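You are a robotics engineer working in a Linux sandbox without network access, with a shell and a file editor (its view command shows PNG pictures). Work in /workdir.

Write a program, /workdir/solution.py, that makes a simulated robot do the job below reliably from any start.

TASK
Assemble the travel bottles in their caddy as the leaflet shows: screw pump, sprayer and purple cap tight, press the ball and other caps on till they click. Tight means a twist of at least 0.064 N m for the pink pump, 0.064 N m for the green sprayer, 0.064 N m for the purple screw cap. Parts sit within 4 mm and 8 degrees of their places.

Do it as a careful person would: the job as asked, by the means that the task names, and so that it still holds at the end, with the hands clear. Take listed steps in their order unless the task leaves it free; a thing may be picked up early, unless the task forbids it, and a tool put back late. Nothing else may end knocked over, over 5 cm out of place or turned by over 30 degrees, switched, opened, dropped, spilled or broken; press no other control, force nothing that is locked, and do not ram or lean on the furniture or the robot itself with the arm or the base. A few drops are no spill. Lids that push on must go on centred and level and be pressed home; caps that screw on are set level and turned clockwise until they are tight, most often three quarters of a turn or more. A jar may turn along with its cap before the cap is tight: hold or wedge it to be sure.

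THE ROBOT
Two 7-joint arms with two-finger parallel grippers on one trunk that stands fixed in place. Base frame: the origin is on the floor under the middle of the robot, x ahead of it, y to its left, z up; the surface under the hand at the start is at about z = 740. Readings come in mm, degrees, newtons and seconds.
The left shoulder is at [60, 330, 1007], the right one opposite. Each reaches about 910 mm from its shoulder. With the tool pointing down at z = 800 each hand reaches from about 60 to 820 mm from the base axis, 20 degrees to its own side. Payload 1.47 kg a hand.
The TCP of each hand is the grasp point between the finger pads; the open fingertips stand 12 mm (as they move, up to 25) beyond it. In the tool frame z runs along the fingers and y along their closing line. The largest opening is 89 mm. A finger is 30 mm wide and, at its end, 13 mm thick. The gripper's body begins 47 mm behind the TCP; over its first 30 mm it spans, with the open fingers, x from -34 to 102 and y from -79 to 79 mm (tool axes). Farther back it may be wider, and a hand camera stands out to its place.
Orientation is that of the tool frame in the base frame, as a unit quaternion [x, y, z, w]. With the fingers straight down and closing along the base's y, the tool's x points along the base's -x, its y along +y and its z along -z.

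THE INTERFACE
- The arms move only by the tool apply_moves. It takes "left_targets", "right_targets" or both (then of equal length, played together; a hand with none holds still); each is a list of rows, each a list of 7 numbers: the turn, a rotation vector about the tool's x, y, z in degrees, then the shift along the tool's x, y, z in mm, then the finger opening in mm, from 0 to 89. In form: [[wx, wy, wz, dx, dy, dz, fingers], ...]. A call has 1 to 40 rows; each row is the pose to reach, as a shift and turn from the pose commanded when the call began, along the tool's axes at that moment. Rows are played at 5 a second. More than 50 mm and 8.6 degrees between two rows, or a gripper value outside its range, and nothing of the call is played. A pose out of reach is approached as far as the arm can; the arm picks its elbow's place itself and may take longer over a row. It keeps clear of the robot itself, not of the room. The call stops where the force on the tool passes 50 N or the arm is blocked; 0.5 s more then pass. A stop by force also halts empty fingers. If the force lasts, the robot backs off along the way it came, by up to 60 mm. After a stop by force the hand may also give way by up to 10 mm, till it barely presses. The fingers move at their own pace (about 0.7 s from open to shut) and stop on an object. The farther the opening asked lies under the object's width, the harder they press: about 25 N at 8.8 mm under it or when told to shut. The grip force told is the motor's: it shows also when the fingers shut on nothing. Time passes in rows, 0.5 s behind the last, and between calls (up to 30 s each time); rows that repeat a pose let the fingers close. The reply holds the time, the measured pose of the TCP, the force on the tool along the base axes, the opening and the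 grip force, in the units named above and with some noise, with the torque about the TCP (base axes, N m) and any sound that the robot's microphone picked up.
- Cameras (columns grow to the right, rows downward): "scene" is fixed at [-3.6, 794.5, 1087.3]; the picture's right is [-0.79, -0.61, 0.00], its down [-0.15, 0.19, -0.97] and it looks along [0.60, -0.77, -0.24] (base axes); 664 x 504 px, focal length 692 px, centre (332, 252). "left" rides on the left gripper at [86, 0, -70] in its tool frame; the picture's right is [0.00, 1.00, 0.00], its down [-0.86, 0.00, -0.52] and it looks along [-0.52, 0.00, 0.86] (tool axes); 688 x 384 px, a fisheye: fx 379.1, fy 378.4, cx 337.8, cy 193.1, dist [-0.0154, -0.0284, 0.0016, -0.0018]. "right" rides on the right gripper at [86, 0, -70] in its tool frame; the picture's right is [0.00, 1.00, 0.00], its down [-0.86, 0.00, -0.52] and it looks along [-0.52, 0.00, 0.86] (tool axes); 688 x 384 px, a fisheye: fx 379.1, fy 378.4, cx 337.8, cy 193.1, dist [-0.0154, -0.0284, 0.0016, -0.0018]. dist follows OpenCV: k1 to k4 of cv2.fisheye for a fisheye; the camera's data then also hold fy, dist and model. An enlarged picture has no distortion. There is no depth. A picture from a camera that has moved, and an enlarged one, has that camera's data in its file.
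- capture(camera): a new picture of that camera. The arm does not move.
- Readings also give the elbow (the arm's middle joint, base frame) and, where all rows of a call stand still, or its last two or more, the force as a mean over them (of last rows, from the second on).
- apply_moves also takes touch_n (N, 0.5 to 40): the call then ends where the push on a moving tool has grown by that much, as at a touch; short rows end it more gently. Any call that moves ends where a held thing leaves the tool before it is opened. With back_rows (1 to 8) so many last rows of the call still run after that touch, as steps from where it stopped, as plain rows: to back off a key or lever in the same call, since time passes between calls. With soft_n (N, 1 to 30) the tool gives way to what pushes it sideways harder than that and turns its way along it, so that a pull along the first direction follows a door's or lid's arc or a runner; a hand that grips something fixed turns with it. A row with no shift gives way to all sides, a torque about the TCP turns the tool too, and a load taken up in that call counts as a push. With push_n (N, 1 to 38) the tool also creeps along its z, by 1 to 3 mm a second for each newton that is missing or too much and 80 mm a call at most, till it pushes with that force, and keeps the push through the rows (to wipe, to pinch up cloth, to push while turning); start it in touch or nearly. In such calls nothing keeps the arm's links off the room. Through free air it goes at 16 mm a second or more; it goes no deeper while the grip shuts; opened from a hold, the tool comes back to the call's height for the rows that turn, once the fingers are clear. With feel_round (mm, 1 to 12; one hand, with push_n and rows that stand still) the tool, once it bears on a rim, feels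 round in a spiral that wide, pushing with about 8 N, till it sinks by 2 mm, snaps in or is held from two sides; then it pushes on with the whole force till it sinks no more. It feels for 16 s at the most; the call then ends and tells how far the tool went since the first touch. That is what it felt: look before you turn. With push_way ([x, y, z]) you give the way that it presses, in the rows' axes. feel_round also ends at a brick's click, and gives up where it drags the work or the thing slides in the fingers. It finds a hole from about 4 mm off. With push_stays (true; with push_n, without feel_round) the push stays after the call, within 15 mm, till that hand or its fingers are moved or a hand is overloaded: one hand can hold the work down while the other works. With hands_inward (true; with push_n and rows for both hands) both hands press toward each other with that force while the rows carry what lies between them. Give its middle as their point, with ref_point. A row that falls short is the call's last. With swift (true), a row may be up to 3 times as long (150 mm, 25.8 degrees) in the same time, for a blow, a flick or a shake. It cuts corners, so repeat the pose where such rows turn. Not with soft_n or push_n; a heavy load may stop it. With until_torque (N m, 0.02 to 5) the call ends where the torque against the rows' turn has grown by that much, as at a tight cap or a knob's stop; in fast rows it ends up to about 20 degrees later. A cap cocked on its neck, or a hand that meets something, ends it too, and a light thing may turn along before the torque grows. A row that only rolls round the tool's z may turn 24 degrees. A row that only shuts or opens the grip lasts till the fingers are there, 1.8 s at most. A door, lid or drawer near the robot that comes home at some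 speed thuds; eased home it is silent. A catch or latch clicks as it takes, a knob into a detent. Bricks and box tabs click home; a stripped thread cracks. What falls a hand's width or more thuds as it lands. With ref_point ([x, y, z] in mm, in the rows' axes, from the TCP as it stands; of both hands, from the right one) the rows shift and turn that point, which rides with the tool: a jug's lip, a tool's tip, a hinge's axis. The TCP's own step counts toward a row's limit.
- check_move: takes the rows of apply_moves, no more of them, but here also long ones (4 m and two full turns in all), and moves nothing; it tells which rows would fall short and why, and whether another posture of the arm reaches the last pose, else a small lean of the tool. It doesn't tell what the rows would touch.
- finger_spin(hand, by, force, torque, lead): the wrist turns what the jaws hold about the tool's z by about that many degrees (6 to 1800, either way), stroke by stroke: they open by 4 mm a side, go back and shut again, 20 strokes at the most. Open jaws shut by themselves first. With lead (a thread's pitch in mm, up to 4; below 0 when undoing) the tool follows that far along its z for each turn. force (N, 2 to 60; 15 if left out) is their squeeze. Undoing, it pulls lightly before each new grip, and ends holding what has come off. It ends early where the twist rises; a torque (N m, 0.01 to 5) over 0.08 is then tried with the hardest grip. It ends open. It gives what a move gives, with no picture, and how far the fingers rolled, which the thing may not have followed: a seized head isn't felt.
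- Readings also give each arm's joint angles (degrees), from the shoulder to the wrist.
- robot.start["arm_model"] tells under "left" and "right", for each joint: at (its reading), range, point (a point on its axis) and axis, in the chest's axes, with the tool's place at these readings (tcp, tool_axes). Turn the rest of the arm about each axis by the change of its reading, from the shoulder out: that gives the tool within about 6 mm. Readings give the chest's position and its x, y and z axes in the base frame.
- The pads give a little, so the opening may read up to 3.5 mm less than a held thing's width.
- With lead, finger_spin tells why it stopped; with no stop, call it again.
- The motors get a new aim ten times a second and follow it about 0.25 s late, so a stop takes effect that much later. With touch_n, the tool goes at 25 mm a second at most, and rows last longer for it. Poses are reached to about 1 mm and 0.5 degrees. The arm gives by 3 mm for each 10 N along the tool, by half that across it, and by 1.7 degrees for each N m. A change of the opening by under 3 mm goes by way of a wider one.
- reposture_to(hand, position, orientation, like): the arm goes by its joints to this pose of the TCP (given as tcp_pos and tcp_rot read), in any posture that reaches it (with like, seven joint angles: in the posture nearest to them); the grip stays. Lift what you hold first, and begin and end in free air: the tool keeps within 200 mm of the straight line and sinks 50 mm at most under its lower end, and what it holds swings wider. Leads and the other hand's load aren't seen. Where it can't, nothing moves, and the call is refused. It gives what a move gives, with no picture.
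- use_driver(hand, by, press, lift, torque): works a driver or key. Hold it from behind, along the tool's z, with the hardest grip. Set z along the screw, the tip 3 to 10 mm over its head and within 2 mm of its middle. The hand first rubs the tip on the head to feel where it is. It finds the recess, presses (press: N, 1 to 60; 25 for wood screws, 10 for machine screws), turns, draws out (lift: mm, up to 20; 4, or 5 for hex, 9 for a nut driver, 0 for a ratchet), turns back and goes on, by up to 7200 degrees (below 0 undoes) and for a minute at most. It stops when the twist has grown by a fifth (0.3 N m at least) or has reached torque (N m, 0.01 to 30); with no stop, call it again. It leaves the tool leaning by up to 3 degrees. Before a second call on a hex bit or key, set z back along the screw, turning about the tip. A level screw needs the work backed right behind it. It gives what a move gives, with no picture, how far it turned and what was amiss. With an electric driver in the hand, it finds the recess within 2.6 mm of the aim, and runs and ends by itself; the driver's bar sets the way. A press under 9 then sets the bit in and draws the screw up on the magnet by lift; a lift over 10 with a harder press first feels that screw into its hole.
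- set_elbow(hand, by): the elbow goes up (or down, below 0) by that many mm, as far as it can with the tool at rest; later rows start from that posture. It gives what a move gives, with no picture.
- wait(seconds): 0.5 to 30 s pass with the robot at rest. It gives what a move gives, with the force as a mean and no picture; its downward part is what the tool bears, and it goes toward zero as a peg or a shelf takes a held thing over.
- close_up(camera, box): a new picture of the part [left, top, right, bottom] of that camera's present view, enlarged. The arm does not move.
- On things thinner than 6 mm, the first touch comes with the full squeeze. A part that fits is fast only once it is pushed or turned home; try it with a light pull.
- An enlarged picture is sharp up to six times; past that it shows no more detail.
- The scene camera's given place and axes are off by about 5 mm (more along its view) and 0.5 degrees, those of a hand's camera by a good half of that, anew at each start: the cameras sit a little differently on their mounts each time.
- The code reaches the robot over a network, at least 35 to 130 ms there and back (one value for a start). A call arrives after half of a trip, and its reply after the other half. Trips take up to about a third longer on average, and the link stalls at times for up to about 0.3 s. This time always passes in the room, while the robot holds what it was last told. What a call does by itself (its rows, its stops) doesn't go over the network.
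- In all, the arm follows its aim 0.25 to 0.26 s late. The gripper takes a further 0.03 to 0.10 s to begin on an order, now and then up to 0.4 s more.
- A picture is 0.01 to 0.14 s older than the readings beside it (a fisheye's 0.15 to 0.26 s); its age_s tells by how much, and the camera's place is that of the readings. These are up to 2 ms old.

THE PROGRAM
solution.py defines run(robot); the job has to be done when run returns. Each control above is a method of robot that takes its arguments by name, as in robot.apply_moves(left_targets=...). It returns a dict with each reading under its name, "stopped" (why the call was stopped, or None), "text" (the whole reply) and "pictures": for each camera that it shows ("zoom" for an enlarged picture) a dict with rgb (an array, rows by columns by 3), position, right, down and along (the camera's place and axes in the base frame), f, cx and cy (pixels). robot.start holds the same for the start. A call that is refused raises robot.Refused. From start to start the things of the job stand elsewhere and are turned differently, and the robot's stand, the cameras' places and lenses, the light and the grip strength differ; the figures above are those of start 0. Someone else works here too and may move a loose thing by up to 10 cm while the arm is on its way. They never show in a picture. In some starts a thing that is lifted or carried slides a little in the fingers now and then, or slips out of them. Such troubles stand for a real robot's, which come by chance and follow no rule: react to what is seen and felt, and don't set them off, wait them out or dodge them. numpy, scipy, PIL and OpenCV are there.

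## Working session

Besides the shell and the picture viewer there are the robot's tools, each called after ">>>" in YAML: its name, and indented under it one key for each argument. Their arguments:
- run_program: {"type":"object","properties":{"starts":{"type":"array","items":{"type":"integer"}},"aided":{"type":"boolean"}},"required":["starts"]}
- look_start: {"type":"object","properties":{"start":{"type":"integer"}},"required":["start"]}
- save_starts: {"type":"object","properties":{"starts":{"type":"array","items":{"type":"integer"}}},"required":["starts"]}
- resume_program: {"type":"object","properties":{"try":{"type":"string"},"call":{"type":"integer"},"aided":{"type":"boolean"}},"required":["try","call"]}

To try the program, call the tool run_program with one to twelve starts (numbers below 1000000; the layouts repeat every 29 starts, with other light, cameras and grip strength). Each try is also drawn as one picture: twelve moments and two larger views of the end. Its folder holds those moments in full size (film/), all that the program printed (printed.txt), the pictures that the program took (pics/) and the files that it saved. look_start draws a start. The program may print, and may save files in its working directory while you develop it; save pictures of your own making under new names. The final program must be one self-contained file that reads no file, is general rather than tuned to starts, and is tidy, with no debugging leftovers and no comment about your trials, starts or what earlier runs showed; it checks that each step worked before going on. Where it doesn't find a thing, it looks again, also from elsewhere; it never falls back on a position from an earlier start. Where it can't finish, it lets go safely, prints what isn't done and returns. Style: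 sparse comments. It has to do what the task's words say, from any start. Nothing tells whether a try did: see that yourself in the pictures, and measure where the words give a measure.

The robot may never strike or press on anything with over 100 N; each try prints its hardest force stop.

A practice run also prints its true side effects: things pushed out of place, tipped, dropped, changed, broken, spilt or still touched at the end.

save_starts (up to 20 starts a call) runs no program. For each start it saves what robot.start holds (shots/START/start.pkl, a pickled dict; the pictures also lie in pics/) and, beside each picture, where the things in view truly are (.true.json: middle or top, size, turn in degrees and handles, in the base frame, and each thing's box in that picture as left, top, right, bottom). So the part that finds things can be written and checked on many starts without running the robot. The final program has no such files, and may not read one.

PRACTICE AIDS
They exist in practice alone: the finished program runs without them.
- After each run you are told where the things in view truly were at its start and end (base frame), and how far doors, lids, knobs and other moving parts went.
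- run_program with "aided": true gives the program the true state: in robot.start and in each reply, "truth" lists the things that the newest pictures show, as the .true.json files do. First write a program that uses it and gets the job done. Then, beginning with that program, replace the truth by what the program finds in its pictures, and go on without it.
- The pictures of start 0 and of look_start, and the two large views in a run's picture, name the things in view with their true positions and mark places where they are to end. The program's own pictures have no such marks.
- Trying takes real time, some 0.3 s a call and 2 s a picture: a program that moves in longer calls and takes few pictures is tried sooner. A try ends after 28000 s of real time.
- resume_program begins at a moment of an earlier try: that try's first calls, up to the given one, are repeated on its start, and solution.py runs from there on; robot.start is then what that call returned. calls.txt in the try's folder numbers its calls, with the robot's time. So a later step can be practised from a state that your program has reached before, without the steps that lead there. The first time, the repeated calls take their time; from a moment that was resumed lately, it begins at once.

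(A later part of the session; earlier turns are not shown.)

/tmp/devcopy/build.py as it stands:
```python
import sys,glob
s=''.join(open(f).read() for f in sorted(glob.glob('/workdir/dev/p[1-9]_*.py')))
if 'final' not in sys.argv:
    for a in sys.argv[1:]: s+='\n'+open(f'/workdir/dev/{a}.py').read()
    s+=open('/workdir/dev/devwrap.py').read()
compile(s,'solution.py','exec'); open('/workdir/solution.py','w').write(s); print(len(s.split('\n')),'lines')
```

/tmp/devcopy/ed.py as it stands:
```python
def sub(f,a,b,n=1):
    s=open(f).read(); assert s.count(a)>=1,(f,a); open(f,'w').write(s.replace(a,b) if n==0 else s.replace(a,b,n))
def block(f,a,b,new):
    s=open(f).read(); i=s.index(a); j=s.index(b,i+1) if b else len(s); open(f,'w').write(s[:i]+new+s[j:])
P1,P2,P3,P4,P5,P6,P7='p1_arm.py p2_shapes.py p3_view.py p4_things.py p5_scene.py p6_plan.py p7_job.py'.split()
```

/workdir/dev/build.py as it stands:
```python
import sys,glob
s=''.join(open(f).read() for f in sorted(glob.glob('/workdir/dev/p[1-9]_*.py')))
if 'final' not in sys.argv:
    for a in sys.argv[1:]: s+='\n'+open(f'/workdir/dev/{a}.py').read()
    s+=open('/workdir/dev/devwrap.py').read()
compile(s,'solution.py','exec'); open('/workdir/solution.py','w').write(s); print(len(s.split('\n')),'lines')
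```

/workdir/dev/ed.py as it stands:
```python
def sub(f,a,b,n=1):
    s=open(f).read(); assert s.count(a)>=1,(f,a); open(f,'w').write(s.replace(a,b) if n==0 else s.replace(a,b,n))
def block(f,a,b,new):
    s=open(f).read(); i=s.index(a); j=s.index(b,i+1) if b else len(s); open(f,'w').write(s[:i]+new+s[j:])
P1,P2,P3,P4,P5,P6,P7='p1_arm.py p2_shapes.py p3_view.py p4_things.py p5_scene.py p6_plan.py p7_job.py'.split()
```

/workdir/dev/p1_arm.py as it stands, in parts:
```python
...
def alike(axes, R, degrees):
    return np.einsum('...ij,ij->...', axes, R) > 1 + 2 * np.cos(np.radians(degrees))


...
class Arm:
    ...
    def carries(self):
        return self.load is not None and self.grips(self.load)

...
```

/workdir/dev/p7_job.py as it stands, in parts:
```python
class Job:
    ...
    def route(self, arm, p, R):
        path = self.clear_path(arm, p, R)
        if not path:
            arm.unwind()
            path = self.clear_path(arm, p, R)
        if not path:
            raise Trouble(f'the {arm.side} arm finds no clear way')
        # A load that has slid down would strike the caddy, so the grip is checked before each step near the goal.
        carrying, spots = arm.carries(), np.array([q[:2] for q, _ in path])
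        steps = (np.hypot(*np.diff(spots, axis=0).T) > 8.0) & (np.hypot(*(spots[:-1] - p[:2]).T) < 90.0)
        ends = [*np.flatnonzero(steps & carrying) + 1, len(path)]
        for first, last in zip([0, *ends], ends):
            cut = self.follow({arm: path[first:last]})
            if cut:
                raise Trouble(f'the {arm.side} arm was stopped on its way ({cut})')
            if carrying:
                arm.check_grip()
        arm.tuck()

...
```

View /workdir/dev/v.png

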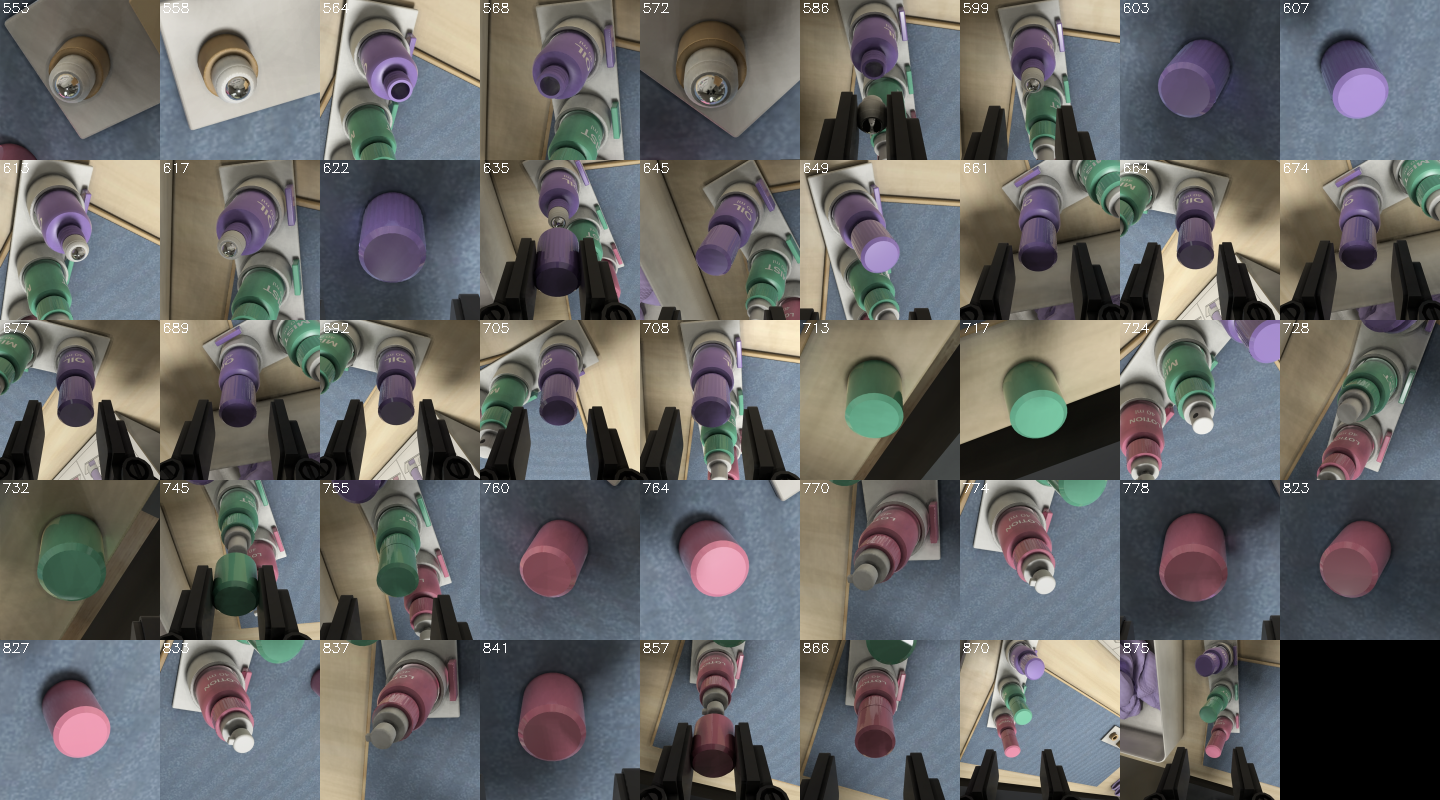

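```bash
cd /workdir/runs; grep -h "until_torque" 039_start311/log.txt | sed -e 's/  */ /g' -e 's/ j \[[^]]*\]//' | cut -c1-260 | head -8; python3 - <<'E'
import glob,re,numpy as np
T=[];clicks=[];bad=[]
for d in sorted(glob.glob('/workdir/runs/03[6-9]_*')):
    L=open(d+'/log.txt').read().split('\n'); cur=None; res={}
    for l in L:
        m=re.search(r'> screw \w+ (.*)',l)
        if m: cur=m[1]
        if 'until_torque' in l and cur:
            res[cur]=(abs(float(re.search(r'Tz (-?[\d.]+)',l)[1])),'stopped' in l)
    T+=[v[0] for v in res.values()]; bad+=[(d[-8:],k,v) for k,v in res.items() if not v[1] or v[0]<.064]
    clicks.append(sum(('snap' in l or 'click' in l) and re.search(r'#\d+',l) is not None for l in L))
print(len(T),np.percentile(T,[0,5,25,50,75,100]),bad,clicks)
E
```

```text
 #281 r 15 {'push_n': 13.0, 'until_torque': 0.1} t324 [477.9 -7.5 846.3] F [-0.6 -0.8 11.9] Tz 0.02 w 24.7 g 27.6 
 #295 r 15 {'push_n': 13.0, 'until_torque': 0.1} t343 [478.8 -6.7 842.5] F [-1.9 -5.1 13.3] Tz 0.02 w 24.9 g 28.2 
 #309 r 15 {'push_n': 13.0, 'until_torque': 0.1} t361 [479.2 -4.5 840.7] F [-1. -4.3 13.1] Tz -0.02 w 24.9 g 27.5 
 #322 r 15 {'push_n': 13.0, 'until_torque': 0.1} t376 [479.5 -2.3 841.7] F [0.2 0.3 1.1] Tz -0.01 w 24.9 g 27.7 ['stopped in row 5 (right hand): the torque grew by the amount asked; the commanded pose is now the measured one']
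 #324 r 10 {'push_n': 13.0, 'until_torque': 0.1} t379 [480. -1.1 841.5] F [-1. -0.4 0.9] Tz -0.02 w 24.9 g 27.4 ['stopped in row 2 (right hand): the torque grew by the amount asked; the commanded pose is now the measured one']
 #431 r 15 {'push_n': 13.0, 'until_torque': 0.1} t513 [420.1 0.9 846.1] F [-1.7 -2.5 12. ] Tz -0.01 w 24.9 g 27.7 
 #444 r 15 {'push_n': 13.0, 'until_torque': 0.1} t530 [420.6 2.6 843.8] F [-1.9 -2.1 12.7] Tz 0.0 w 24.3 g 28.1 
 #458 r 15 {'push_n': 13.0, 'until_torque': 0.1} t549 [421.8 3.5 842.1] F [-2.5 -5.1 13.9] Tz 0.02 w 24.7 g 28.0 
84 [0.   0.   0.01 0.02 0.03 0.05] [('start292', 'green sprayer', (0.03, True)), ('start292', 'pink pump', (0.02, True)), ('start292', 'purple screw cap', (0.0, True)), ('start293', 'pink pump', (0.02, True)), ('start293', 'green sprayer', (0.02, True)), ('start293', 'purple screw cap', (0.0, True)), ('start294', 'pink pump', (0.04, True)), ('start294', 'green sprayer', (0.01, True)), ('start294', 'purple screw cap', (0.0, True)), ('start295', 'green sprayer', (0.03, True)), ('start295', 'pink pump', (0.01, True)), ('start295', 'purple screw cap', (0.05, True)), ('start296', 'pink pump', (0.02, True)), ('start296', 'green sprayer', (0.01, True)), ('start296', 'purple screw cap', (0.02, True)), ('start297', 'pink pump', (0.03, True)), ('start297', 'green sprayer', (0.01, True)), ('start297', 'purple screw cap', (0.03, True)), ('start298', 'pink pump', (0.01, True)), ('start298', 'green sprayer', (0.03, True)), ('start298', 'purple screw cap', (0.02, True)), ('start299', 'green sprayer', (0.04, True)), ('start299', 'pink pump', (0.0, True)), ('start299', 'purple screw cap', (0.04, True)), ('start300', 'pink pump', (0.02, True)), ('start300', 'green sprayer', (0.02, True)), ('start300', 'purple screw cap', (0.03, True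)), ('start301', 'pink pump', (0.01, True)), ('start301', 'green sprayer', (0.01, True)), ('start301', 'purple screw cap', (0.0, True)), ('start302', 'pink pump', (0.01, True)), ('start302', 'green sprayer', (0.04, True)), ('start302', 'purple screw cap', (0.02, True)), ('start303', 'pink pump', (0.0, True)), ('start303', 'green sprayer', (0.04, True)), ('start303', 'purple screw cap', (0.01, True)), ('start304', 'green sprayer', (0.02, True)), ('start304', 'pink pump', (0.02, True)), ('start304', 'purple screw cap', (0.01, True)), ('start305', 'pink pump', (0.0, True)), ('start305', 'green sprayer', (0.01, True)), ('start305', 'purple screw cap', (0.04, True)), ('start306', 'pink pump', (0.02, True)), ('start306', 'green sprayer', (0.0, True)), ('start306', 'purple screw cap', (0.0, True)), ('start307', 'green sprayer', (0.01, True)), ('start307', 'pink pump', (0.0, True)), ('start307', 'purple screw cap', (0.02, True)), ('start308', 'pink pump', (0.01, True)), ('start308', 'green sprayer', (0.03, True)), ('start308', 'purple screw cap', (0.03, True)), ('start309', 'green sprayer', (0.04, True)), ('start309', 'pink pump', (0.01, True)), ('start309', 'purple screw cap', (0.02, True)), ('start310', 'pink pump', (0.01, True)), ('start310', 'green sprayer', (0.02, True)), ('start310', 'purple screw cap', (0.02, True)), ('start311', 'pink pump', (0.02, True)), ('start311', 'green sprayer', (0.02, True)), ('start311', 'purple screw cap', (0.02, True)), ('start312', 'green sprayer', (0.01, True)), ('start312', 'pink pump', (0.0, True)), ('start312', 'purple screw cap', (0.01, True)), ('start313', 'pink pump', (0.0, True)), ('start313', 'green sprayer', (0.03, True)), ('start313', 'purple screw cap', (0.0, True)), ('start315', 'pink pump', (0.03, True)), ('start315', 'green sprayer',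 (0.01, True)), ('start315', 'purple screw cap', (0.01, True)), ('start316', 'pink pump', (0.03, True)), ('start316', 'green sprayer', (0.0, True)), ('start316', 'purple screw cap', (0.02, True)), ('start317', 'pink pump', (0.02, True)), ('start317', 'green sprayer', (0.01, True)), ('start317', 'purple screw cap', (0.04, True)), ('start318', 'green sprayer', (0.03, True)), ('start318', 'pink pump', (0.04, True)), ('start318', 'purple screw cap', (0.02, True)), ('start311', 'pink pump', (0.02, True)), ('start311', 'green sprayer', (0.02, True)), ('start311', 'purple screw cap', (0.0, True)), ('start318', 'pink pump', (0.02, True)), ('start318', 'green sprayer', (0.0, True)), ('start318', 'purple screw cap', (0.02, True))] [3, 3, 3, 3, 3, 3, 3, 3, 3, 3, 3, 3, 3, 3, 3, 3, 3, 3, 3, 3, 3, 3, 3, 3, 3, 3, 3, 3]
```

```bash
cd /workdir; cp solution.py dev/final_v40.py; sed -n '322,326p' runs/039_start311/calls.txt; cat > solution.py <<'E'
import numpy as np
def run(robot):
    def step(deg):
        row=[0,0,deg,0,0,0,0.0]
        r=robot.apply_moves(right_targets=[row]*5,push_n=13.0)
        return r
    def yaws():
        r=robot.capture(camera='right')
        return {t['name'][:11]:t['yaw'] for t in r.get('truth') or [] if 'pink' in t['name'] and 'cap' not in t['name']}
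    robot.apply_moves(right_targets=[[0,0,0,0,0,0,0.0]]*8,push_n=13.0)
    print('start',yaws())
    for sign,n in((1,8),(-1,26)):
        out=[]
        for k in range(n):
            r=step(sign*0.7); out.append(r['right_ft_torque'][2])
            if sign>0 and abs(out[-1])>0.09: break
        print(sign,out,yaws())
E
```

```text
322 376.2 s apply_moves
323 377.7 s apply_moves
324 378.6 s apply_moves
325 379.4 s apply_moves
326 380.4 s apply_moves
```

>>> resume_program:
  try: "039_start311"
  call: 324
  aided: true

```text
start 311: the program ran to its end; ended at 434 s after 38 calls; force stops 0; side effects: pump pink is still touched; picture: runs/041_start311/film.png
truly, at the start (base frame, mm): white bottle caddy middle [397.0, -3.0, 762.0], turned 176.0 degrees; pink travel bottle middle [381.0, -97.0, 786.0], turned -37.0 degrees; green travel bottle middle [457.0, 123.0, 786.0], turned -14.0 degrees; purple travel bottle middle [612.0, 50.0, 786.0], turned 99.0 degrees; pink pump middle [460.0, -366.0, 761.0], turned -152.0 degrees; pink bottle cap middle [374.0, -237.0, 762.0], turned -36.0 degrees; green sprayer middle [633.0, -174.0, 758.0], turned 57.0 degrees; green bottle cap middle [318.0, -289.0, 753.0], turned 133.0 degrees; white roller ball middle [570.0, -175.0, 769.0], turned -90.0 degrees; purple screw cap middle [597.0, -98.0, 763.0], turned 82.0 degrees; wooden pump rack middle [570.0, -250.0, 780.0], turned -90.0 degrees; blue felt board middle [485.0, -90.0, 744.0], turned -90.0 degrees; folded lilac t-shirt middle [519.0, -584.0, 769.0], turned -89.0 degrees; folded lilac t-shirt middle [536.0, -579.0, 749.0], turned -91.0 degrees
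truly, at the end (base frame, mm): white bottle caddy middle [424.0, 3.0, 762.0], turned 178.0 degrees; pink travel bottle middle [485.0, 1.0, 790.0], turned -26.0 degrees; green travel bottle middle [425.0, 2.0, 790.0], turned -28.0 degrees; purple travel bottle middle [365.0, 5.0, 790.0], turned 79.0 degrees; pink pump middle [485.0, 1.0, 810.0], turned -46.0 degrees; pink bottle cap middle [374.0, -236.0, 762.0], turned -36.0 degrees; green sprayer middle [633.0, -174.0, 758.0], turned 57.0 degrees; green bottle cap middle [318.0, -289.0, 753.0], turned 133.0 degrees; white roller ball middle [570.0, -174.0, 769.0], turned -90.0 degrees; purple screw cap middle [597.0, -97.0, 763.0], turned 82.0 degrees; blue felt board middle [485.0, -89.0, 744.0], turned -90.0 degrees; wooden pump rack middle [570.0, -250.0, 780.0], turned -90.0 degrees; travel bottle leaflet middle [827.0, -75.0, 873.0], turned -93.0 degrees; lilac t-shirt middle [597.0, 398.0, 788.0]; white washing basket middle [575.0, 390.0, 785.0], turned -180.0 degrees
start {'pink travel': -38.0, 'pink pump': -58.0}
1 [0.0, -0.02, 0.01, 0.05, 0.04, 0.01, 0.01, 0.02] {'pink travel': -43.0, 'pink pump': -64.0}
-1 [-0.02, 0.0, -0.05, -0.01, 0.02, 0.01, -0.03, 0.0, 0.0, -0.03, 0.01, 0.0, -0.02, 0.02, 0.0, 0.0, -0.04, 0.0, 0.02, -0.02, -0.02, -0.01, -0.02, 0.01, 0.05, 0.0] {'pink travel': -26.0, 'pink pump': -46.0}
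```

```bash
cd /workdir; cp solution.py dev/x_twist_probe.py; cp dev/final_v40.py solution.py; md5sum solution.py
```

```text
8140d9ac7a26523ee28052c13ba14a63  solution.py
```

```bash
cd /workdir; cat > solution.py <<'E'
import numpy as np
def run(robot):
    def rel():
        r=robot.capture(camera='right')
        y={t['name'][:9]:t['yaw'] for t in r.get('truth') or []}
        return y['pink pump'],y['pink trav'],(y['pink pump']-y['pink trav']+180)%360-180
    print('start',rel())
    for sign,lim in((1,.064),(1,.08),(-1,.05),(-1,.064),(-1,.08),(-1,.1),(-1,.12)):
        robot.apply_moves(right_targets=[[0,0,0,0,0,0,0.0]]*5,push_n=16.0)
        r=robot.apply_moves(right_targets=[[0,0,sign*1.5*k,0,0,0,0.0] for k in range(1,11)],push_n=16.0,until_torque=lim)
        print(sign,lim,str(r['stopped'])[:60],rel())
E
```

```text
(no output)
```

>>> resume_program:
  try: "039_start311"
  call: 324
  aided: true

```text
start 311: the program crashed; ended at 379 s after 1 calls; force stops 0; side effects: pump pink is still touched; picture: runs/042_start311/film.png
truly, at the start (base frame, mm): white bottle caddy middle [397.0, -3.0, 762.0], turned 176.0 degrees; pink travel bottle middle [381.0, -97.0, 786.0], turned -37.0 degrees; green travel bottle middle [457.0, 123.0, 786.0], turned -14.0 degrees; purple travel bottle middle [612.0, 50.0, 786.0], turned 99.0 degrees; pink pump middle [460.0, -366.0, 761.0], turned -152.0 degrees; pink bottle cap middle [374.0, -237.0, 762.0], turned -36.0 degrees; green sprayer middle [633.0, -174.0, 758.0], turned 57.0 degrees; green bottle cap middle [318.0, -289.0, 753.0], turned 133.0 degrees; white roller ball middle [570.0, -175.0, 769.0], turned -90.0 degrees; purple screw cap middle [597.0, -98.0, 763.0], turned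 82.0 degrees; wooden pump rack middle [570.0, -250.0, 780.0], turned -90.0 degrees; blue felt board middle [485.0, -90.0, 744.0], turned -90.0 degrees; folded lilac t-shirt middle [519.0, -584.0, 769.0], turned -89.0 degrees; folded lilac t-shirt middle [536.0, -579.0, 749.0], turned -91.0 degrees
truly, at the end (base frame, mm): white bottle caddy middle [420.0, 0.0, 762.0], turned 177.0 degrees; pink travel bottle middle [481.0, -3.0, 790.0], turned -38.0 degrees; green travel bottle middle [421.0, -1.0, 790.0], turned -29.0 degrees; purple travel bottle middle [361.0, 3.0, 790.0], turned 78.0 degrees; pink pump middle [481.0, -3.0, 810.0], turned -58.0 degrees; pink bottle cap middle [374.0, -237.0, 762.0], turned -36.0 degrees; green sprayer middle [633.0, -174.0, 758.0], turned 57.0 degrees; green bottle cap middle [318.0, -289.0, 753.0], turned 133.0 degrees; white roller ball middle [570.0, -175.0, 769.0], turned -90.0 degrees; purple screw cap middle [597.0, -98.0, 763.0], turned 82.0 degrees; blue felt board middle [485.0, -90.0, 744.0], turned -90.0 degrees; wooden pump rack middle [570.0, -250.0, 780.0], turned -90.0 degrees; lilac t-shirt middle [597.0, 398.0, 788.0]; travel bottle leaflet middle [827.0, -75.0, 873.0], turned -93.0 degrees; white washing basket middle [575.0, 390.0, 785.0], turned -180.0 degrees
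Traceback (most recent call last):
  File "solution.py", line 7, in run
    print('start',rel())
                  ~~~^^
  File "solution.py", line 5, in rel
    y={t['name'][:9]:t['yaw'] for t in r.get('truth') or []}
                     ~^^^^^^^
KeyError: 'yaw'
```

```bash
cd /workdir; cp solution.py dev/x_twist_probe.py; cp dev/final_v40.py solution.py; md5sum solution.py
```

```text
8140d9ac7a26523ee28052c13ba14a63  solution.py
```

```bash
cd /workdir; sed "s/t\['yaw'\]/t.get('yaw')/" dev/x_twist_probe.py > solution.py
```

```text
(no output)
```

>>> resume_program:
  try: "039_start311"
  call: 324
  aided: true

```text
start 311: the program ran to its end; ended at 397 s after 22 calls; force stops 0; side effects: pump pink is still touched; picture: runs/043_start311/film.png
truly, at the start (base frame, mm): white bottle caddy middle [397.0, -3.0, 762.0], turned 176.0 degrees; pink travel bottle middle [381.0, -97.0, 786.0], turned -37.0 degrees; green travel bottle middle [457.0, 123.0, 786.0], turned -14.0 degrees; purple travel bottle middle [612.0, 50.0, 786.0], turned 99.0 degrees; pink pump middle [460.0, -366.0, 761.0], turned -152.0 degrees; pink bottle cap middle [374.0, -237.0, 762.0], turned -36.0 degrees; green sprayer middle [633.0, -174.0, 758.0], turned 57.0 degrees; green bottle cap middle [318.0, -289.0, 753.0], turned 133.0 degrees; white roller ball middle [570.0, -175.0, 769.0], turned -90.0 degrees; purple screw cap middle [597.0, -98.0, 763.0], turned 82.0 degrees; wooden pump rack middle [570.0, -250.0, 780.0], turned -90.0 degrees; blue felt board middle [485.0, -90.0, 744.0], turned -90.0 degrees; folded lilac t-shirt middle [519.0, -584.0, 769.0], turned -89.0 degrees; folded lilac t-shirt middle [536.0, -579.0, 749.0], turned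 -91.0 degrees
truly, at the end (base frame, mm): white bottle caddy middle [426.0, 3.0, 762.0], turned 178.0 degrees; pink travel bottle middle [486.0, 2.0, 790.0], turned -36.0 degrees; green travel bottle middle [426.0, 3.0, 790.0], turned -28.0 degrees; purple travel bottle middle [366.0, 5.0, 790.0], turned 79.0 degrees; pink pump middle [487.0, 2.0, 811.0], turned -55.0 degrees; pink bottle cap middle [374.0, -236.0, 762.0], turned -36.0 degrees; green sprayer middle [633.0, -174.0, 758.0], turned 57.0 degrees; green bottle cap middle [318.0, -289.0, 753.0], turned 133.0 degrees; white roller ball middle [570.0, -174.0, 769.0], turned -90.0 degrees; purple screw cap middle [597.0, -97.0, 763.0], turned 82.0 degrees; blue felt board middle [485.0, -89.0, 744.0], turned -90.0 degrees; wooden pump rack middle [570.0, -250.0, 780.0], turned -90.0 degrees; travel bottle leaflet middle [827.0, -75.0, 873.0], turned -93.0 degrees; lilac t-shirt middle [597.0, 398.0, 788.0]; white washing basket middle [575.0, 390.0, 785.0], turned -180.0 degrees
start (-58.0, -38.0, -20.0)
1 0.064 stopped in row 2 (right hand): the torque grew by the amount (-59.0, -39.0, -20.0)
1 0.08 stopped in row 2 (right hand): the torque grew by the amount (-60.0, -39.0, -21.0)
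-1 0.05 stopped in row 2 (right hand): the torque grew by the amount (-59.0, -39.0, -20.0)
-1 0.064 stopped in row 2 (right hand): the torque grew by the amount (-58.0, -38.0, -20.0)
-1 0.08 stopped in row 3 (right hand): the torque grew by the amount (-57.0, -37.0, -20.0)
-1 0.1 stopped in row 3 (right hand): the torque grew by the amount (-56.0, -36.0, -20.0)
-1 0.12 stopped in row 3 (right hand): the torque grew by the amount (-55.0, -36.0, -19.0)
```

```bash
cd /workdir; cp solution.py dev/x_twist_probe.py; cp dev/final_v40.py solution.py; md5sum solution.py
```

```text
8140d9ac7a26523ee28052c13ba14a63  solution.py
```

```bash
cd /workdir/dev; python3 - <<'E'
from ed import *
sub(P7,'''        # A load that has slid down would strike the caddy, so the grip is checked before each step near the goal.
        carrying, spots = arm.carries(), np.array([q[:2] for q, _ in path])
        steps = (np.hypot(*np.diff(spots, axis=0).T) > 8.0) & (np.hypot(*(spots[:-1] - p[:2]).T) < 90.0)
        ends = [*np.flatnonzero(steps & carrying) + 1, len(path)]
''','''        # A load that has slid down would strike the caddy, so the grip is checked before each of the last side steps.
        carrying, (spots, axes) = arm.carries(), map(np.array, zip(*path))
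        last_stretch = (np.hypot(*(spots - p).T[:2]) < 90.0) & alike(axes, R, 1.0)
        side_steps = np.hypot(*np.diff(spots, axis=0).T[:2]) > 8.0
        ends = [*np.flatnonzero(last_stretch[:-1] & side_steps & carrying) + 1, len(path)]
''')
E
awk 'length>120' p*.py | head; python3 build.py
```

```text
            a=np.cos(np.radians(t['tilt']))*UP+np.sin(np.radians(t['tilt']))*heading(np.array(t['yaw']+90.*s)); R=upright(a)
    ds=[d for d in sorted(glob.glob('/workdir/runs/0*_start*')) if int(d.split('start')[1])%29==k and d.split('/')[-1][:3] in('016','019') and os.path.exists(d+'/meta.pkl')]
        arm=found[2][0].arm; arm.part=part; out.append(f'{part.name}:{desc(found)}'+('' if found[2][0].part.radius==part.radius else ' r%.1f'%found[2][0].part.radius)); part.p=None; return arm
        arm=take(p,found); s=sc.seat(p); p.p,p.R=s.p-(p.rest-p.home)*UP,s.R; sc.mounted.append(p); job.finished.append(p); arm.part=None
            a=job.handiest(p.p); out.append('turn%d sp%d'%(job.free_turn(a,p,job.top_grip(p),35)[1],ARM_REACH-a.stretch(job.top_grip(p)+45*UP,DOWN_TOOL)))
    def put_down(arm,place): p=arm.part; place=place.drooped(); p.shelved.append(place.centre); p.p,p.R=place.p,place.R; arm.part=None; out.append('DOWN')
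        c=sc.caddy; out.append('DRAG %.0f mm %.0f deg short %.0f->%.0f'%(np.linalg.norm(places[-1].p-c.p),angle(c.R[:,0],places[-1].R[:,0]),job.shortfall(c.p[None],c.R[None])[0],job.shortfall(places[-1].p[None],places[-1].R[None])[0])); sc.shift_caddy(places[-1].p,places[-1].R); return True
    print(k,'cpu%.0f'%(time.process_time()-t0),' | '.join(out).replace(' bottle','B').replace('roller ','').replace('screw ','').replace('purple','pu').replace('green','gr').replace('pink','pk'),flush=True)
2075 lines
```

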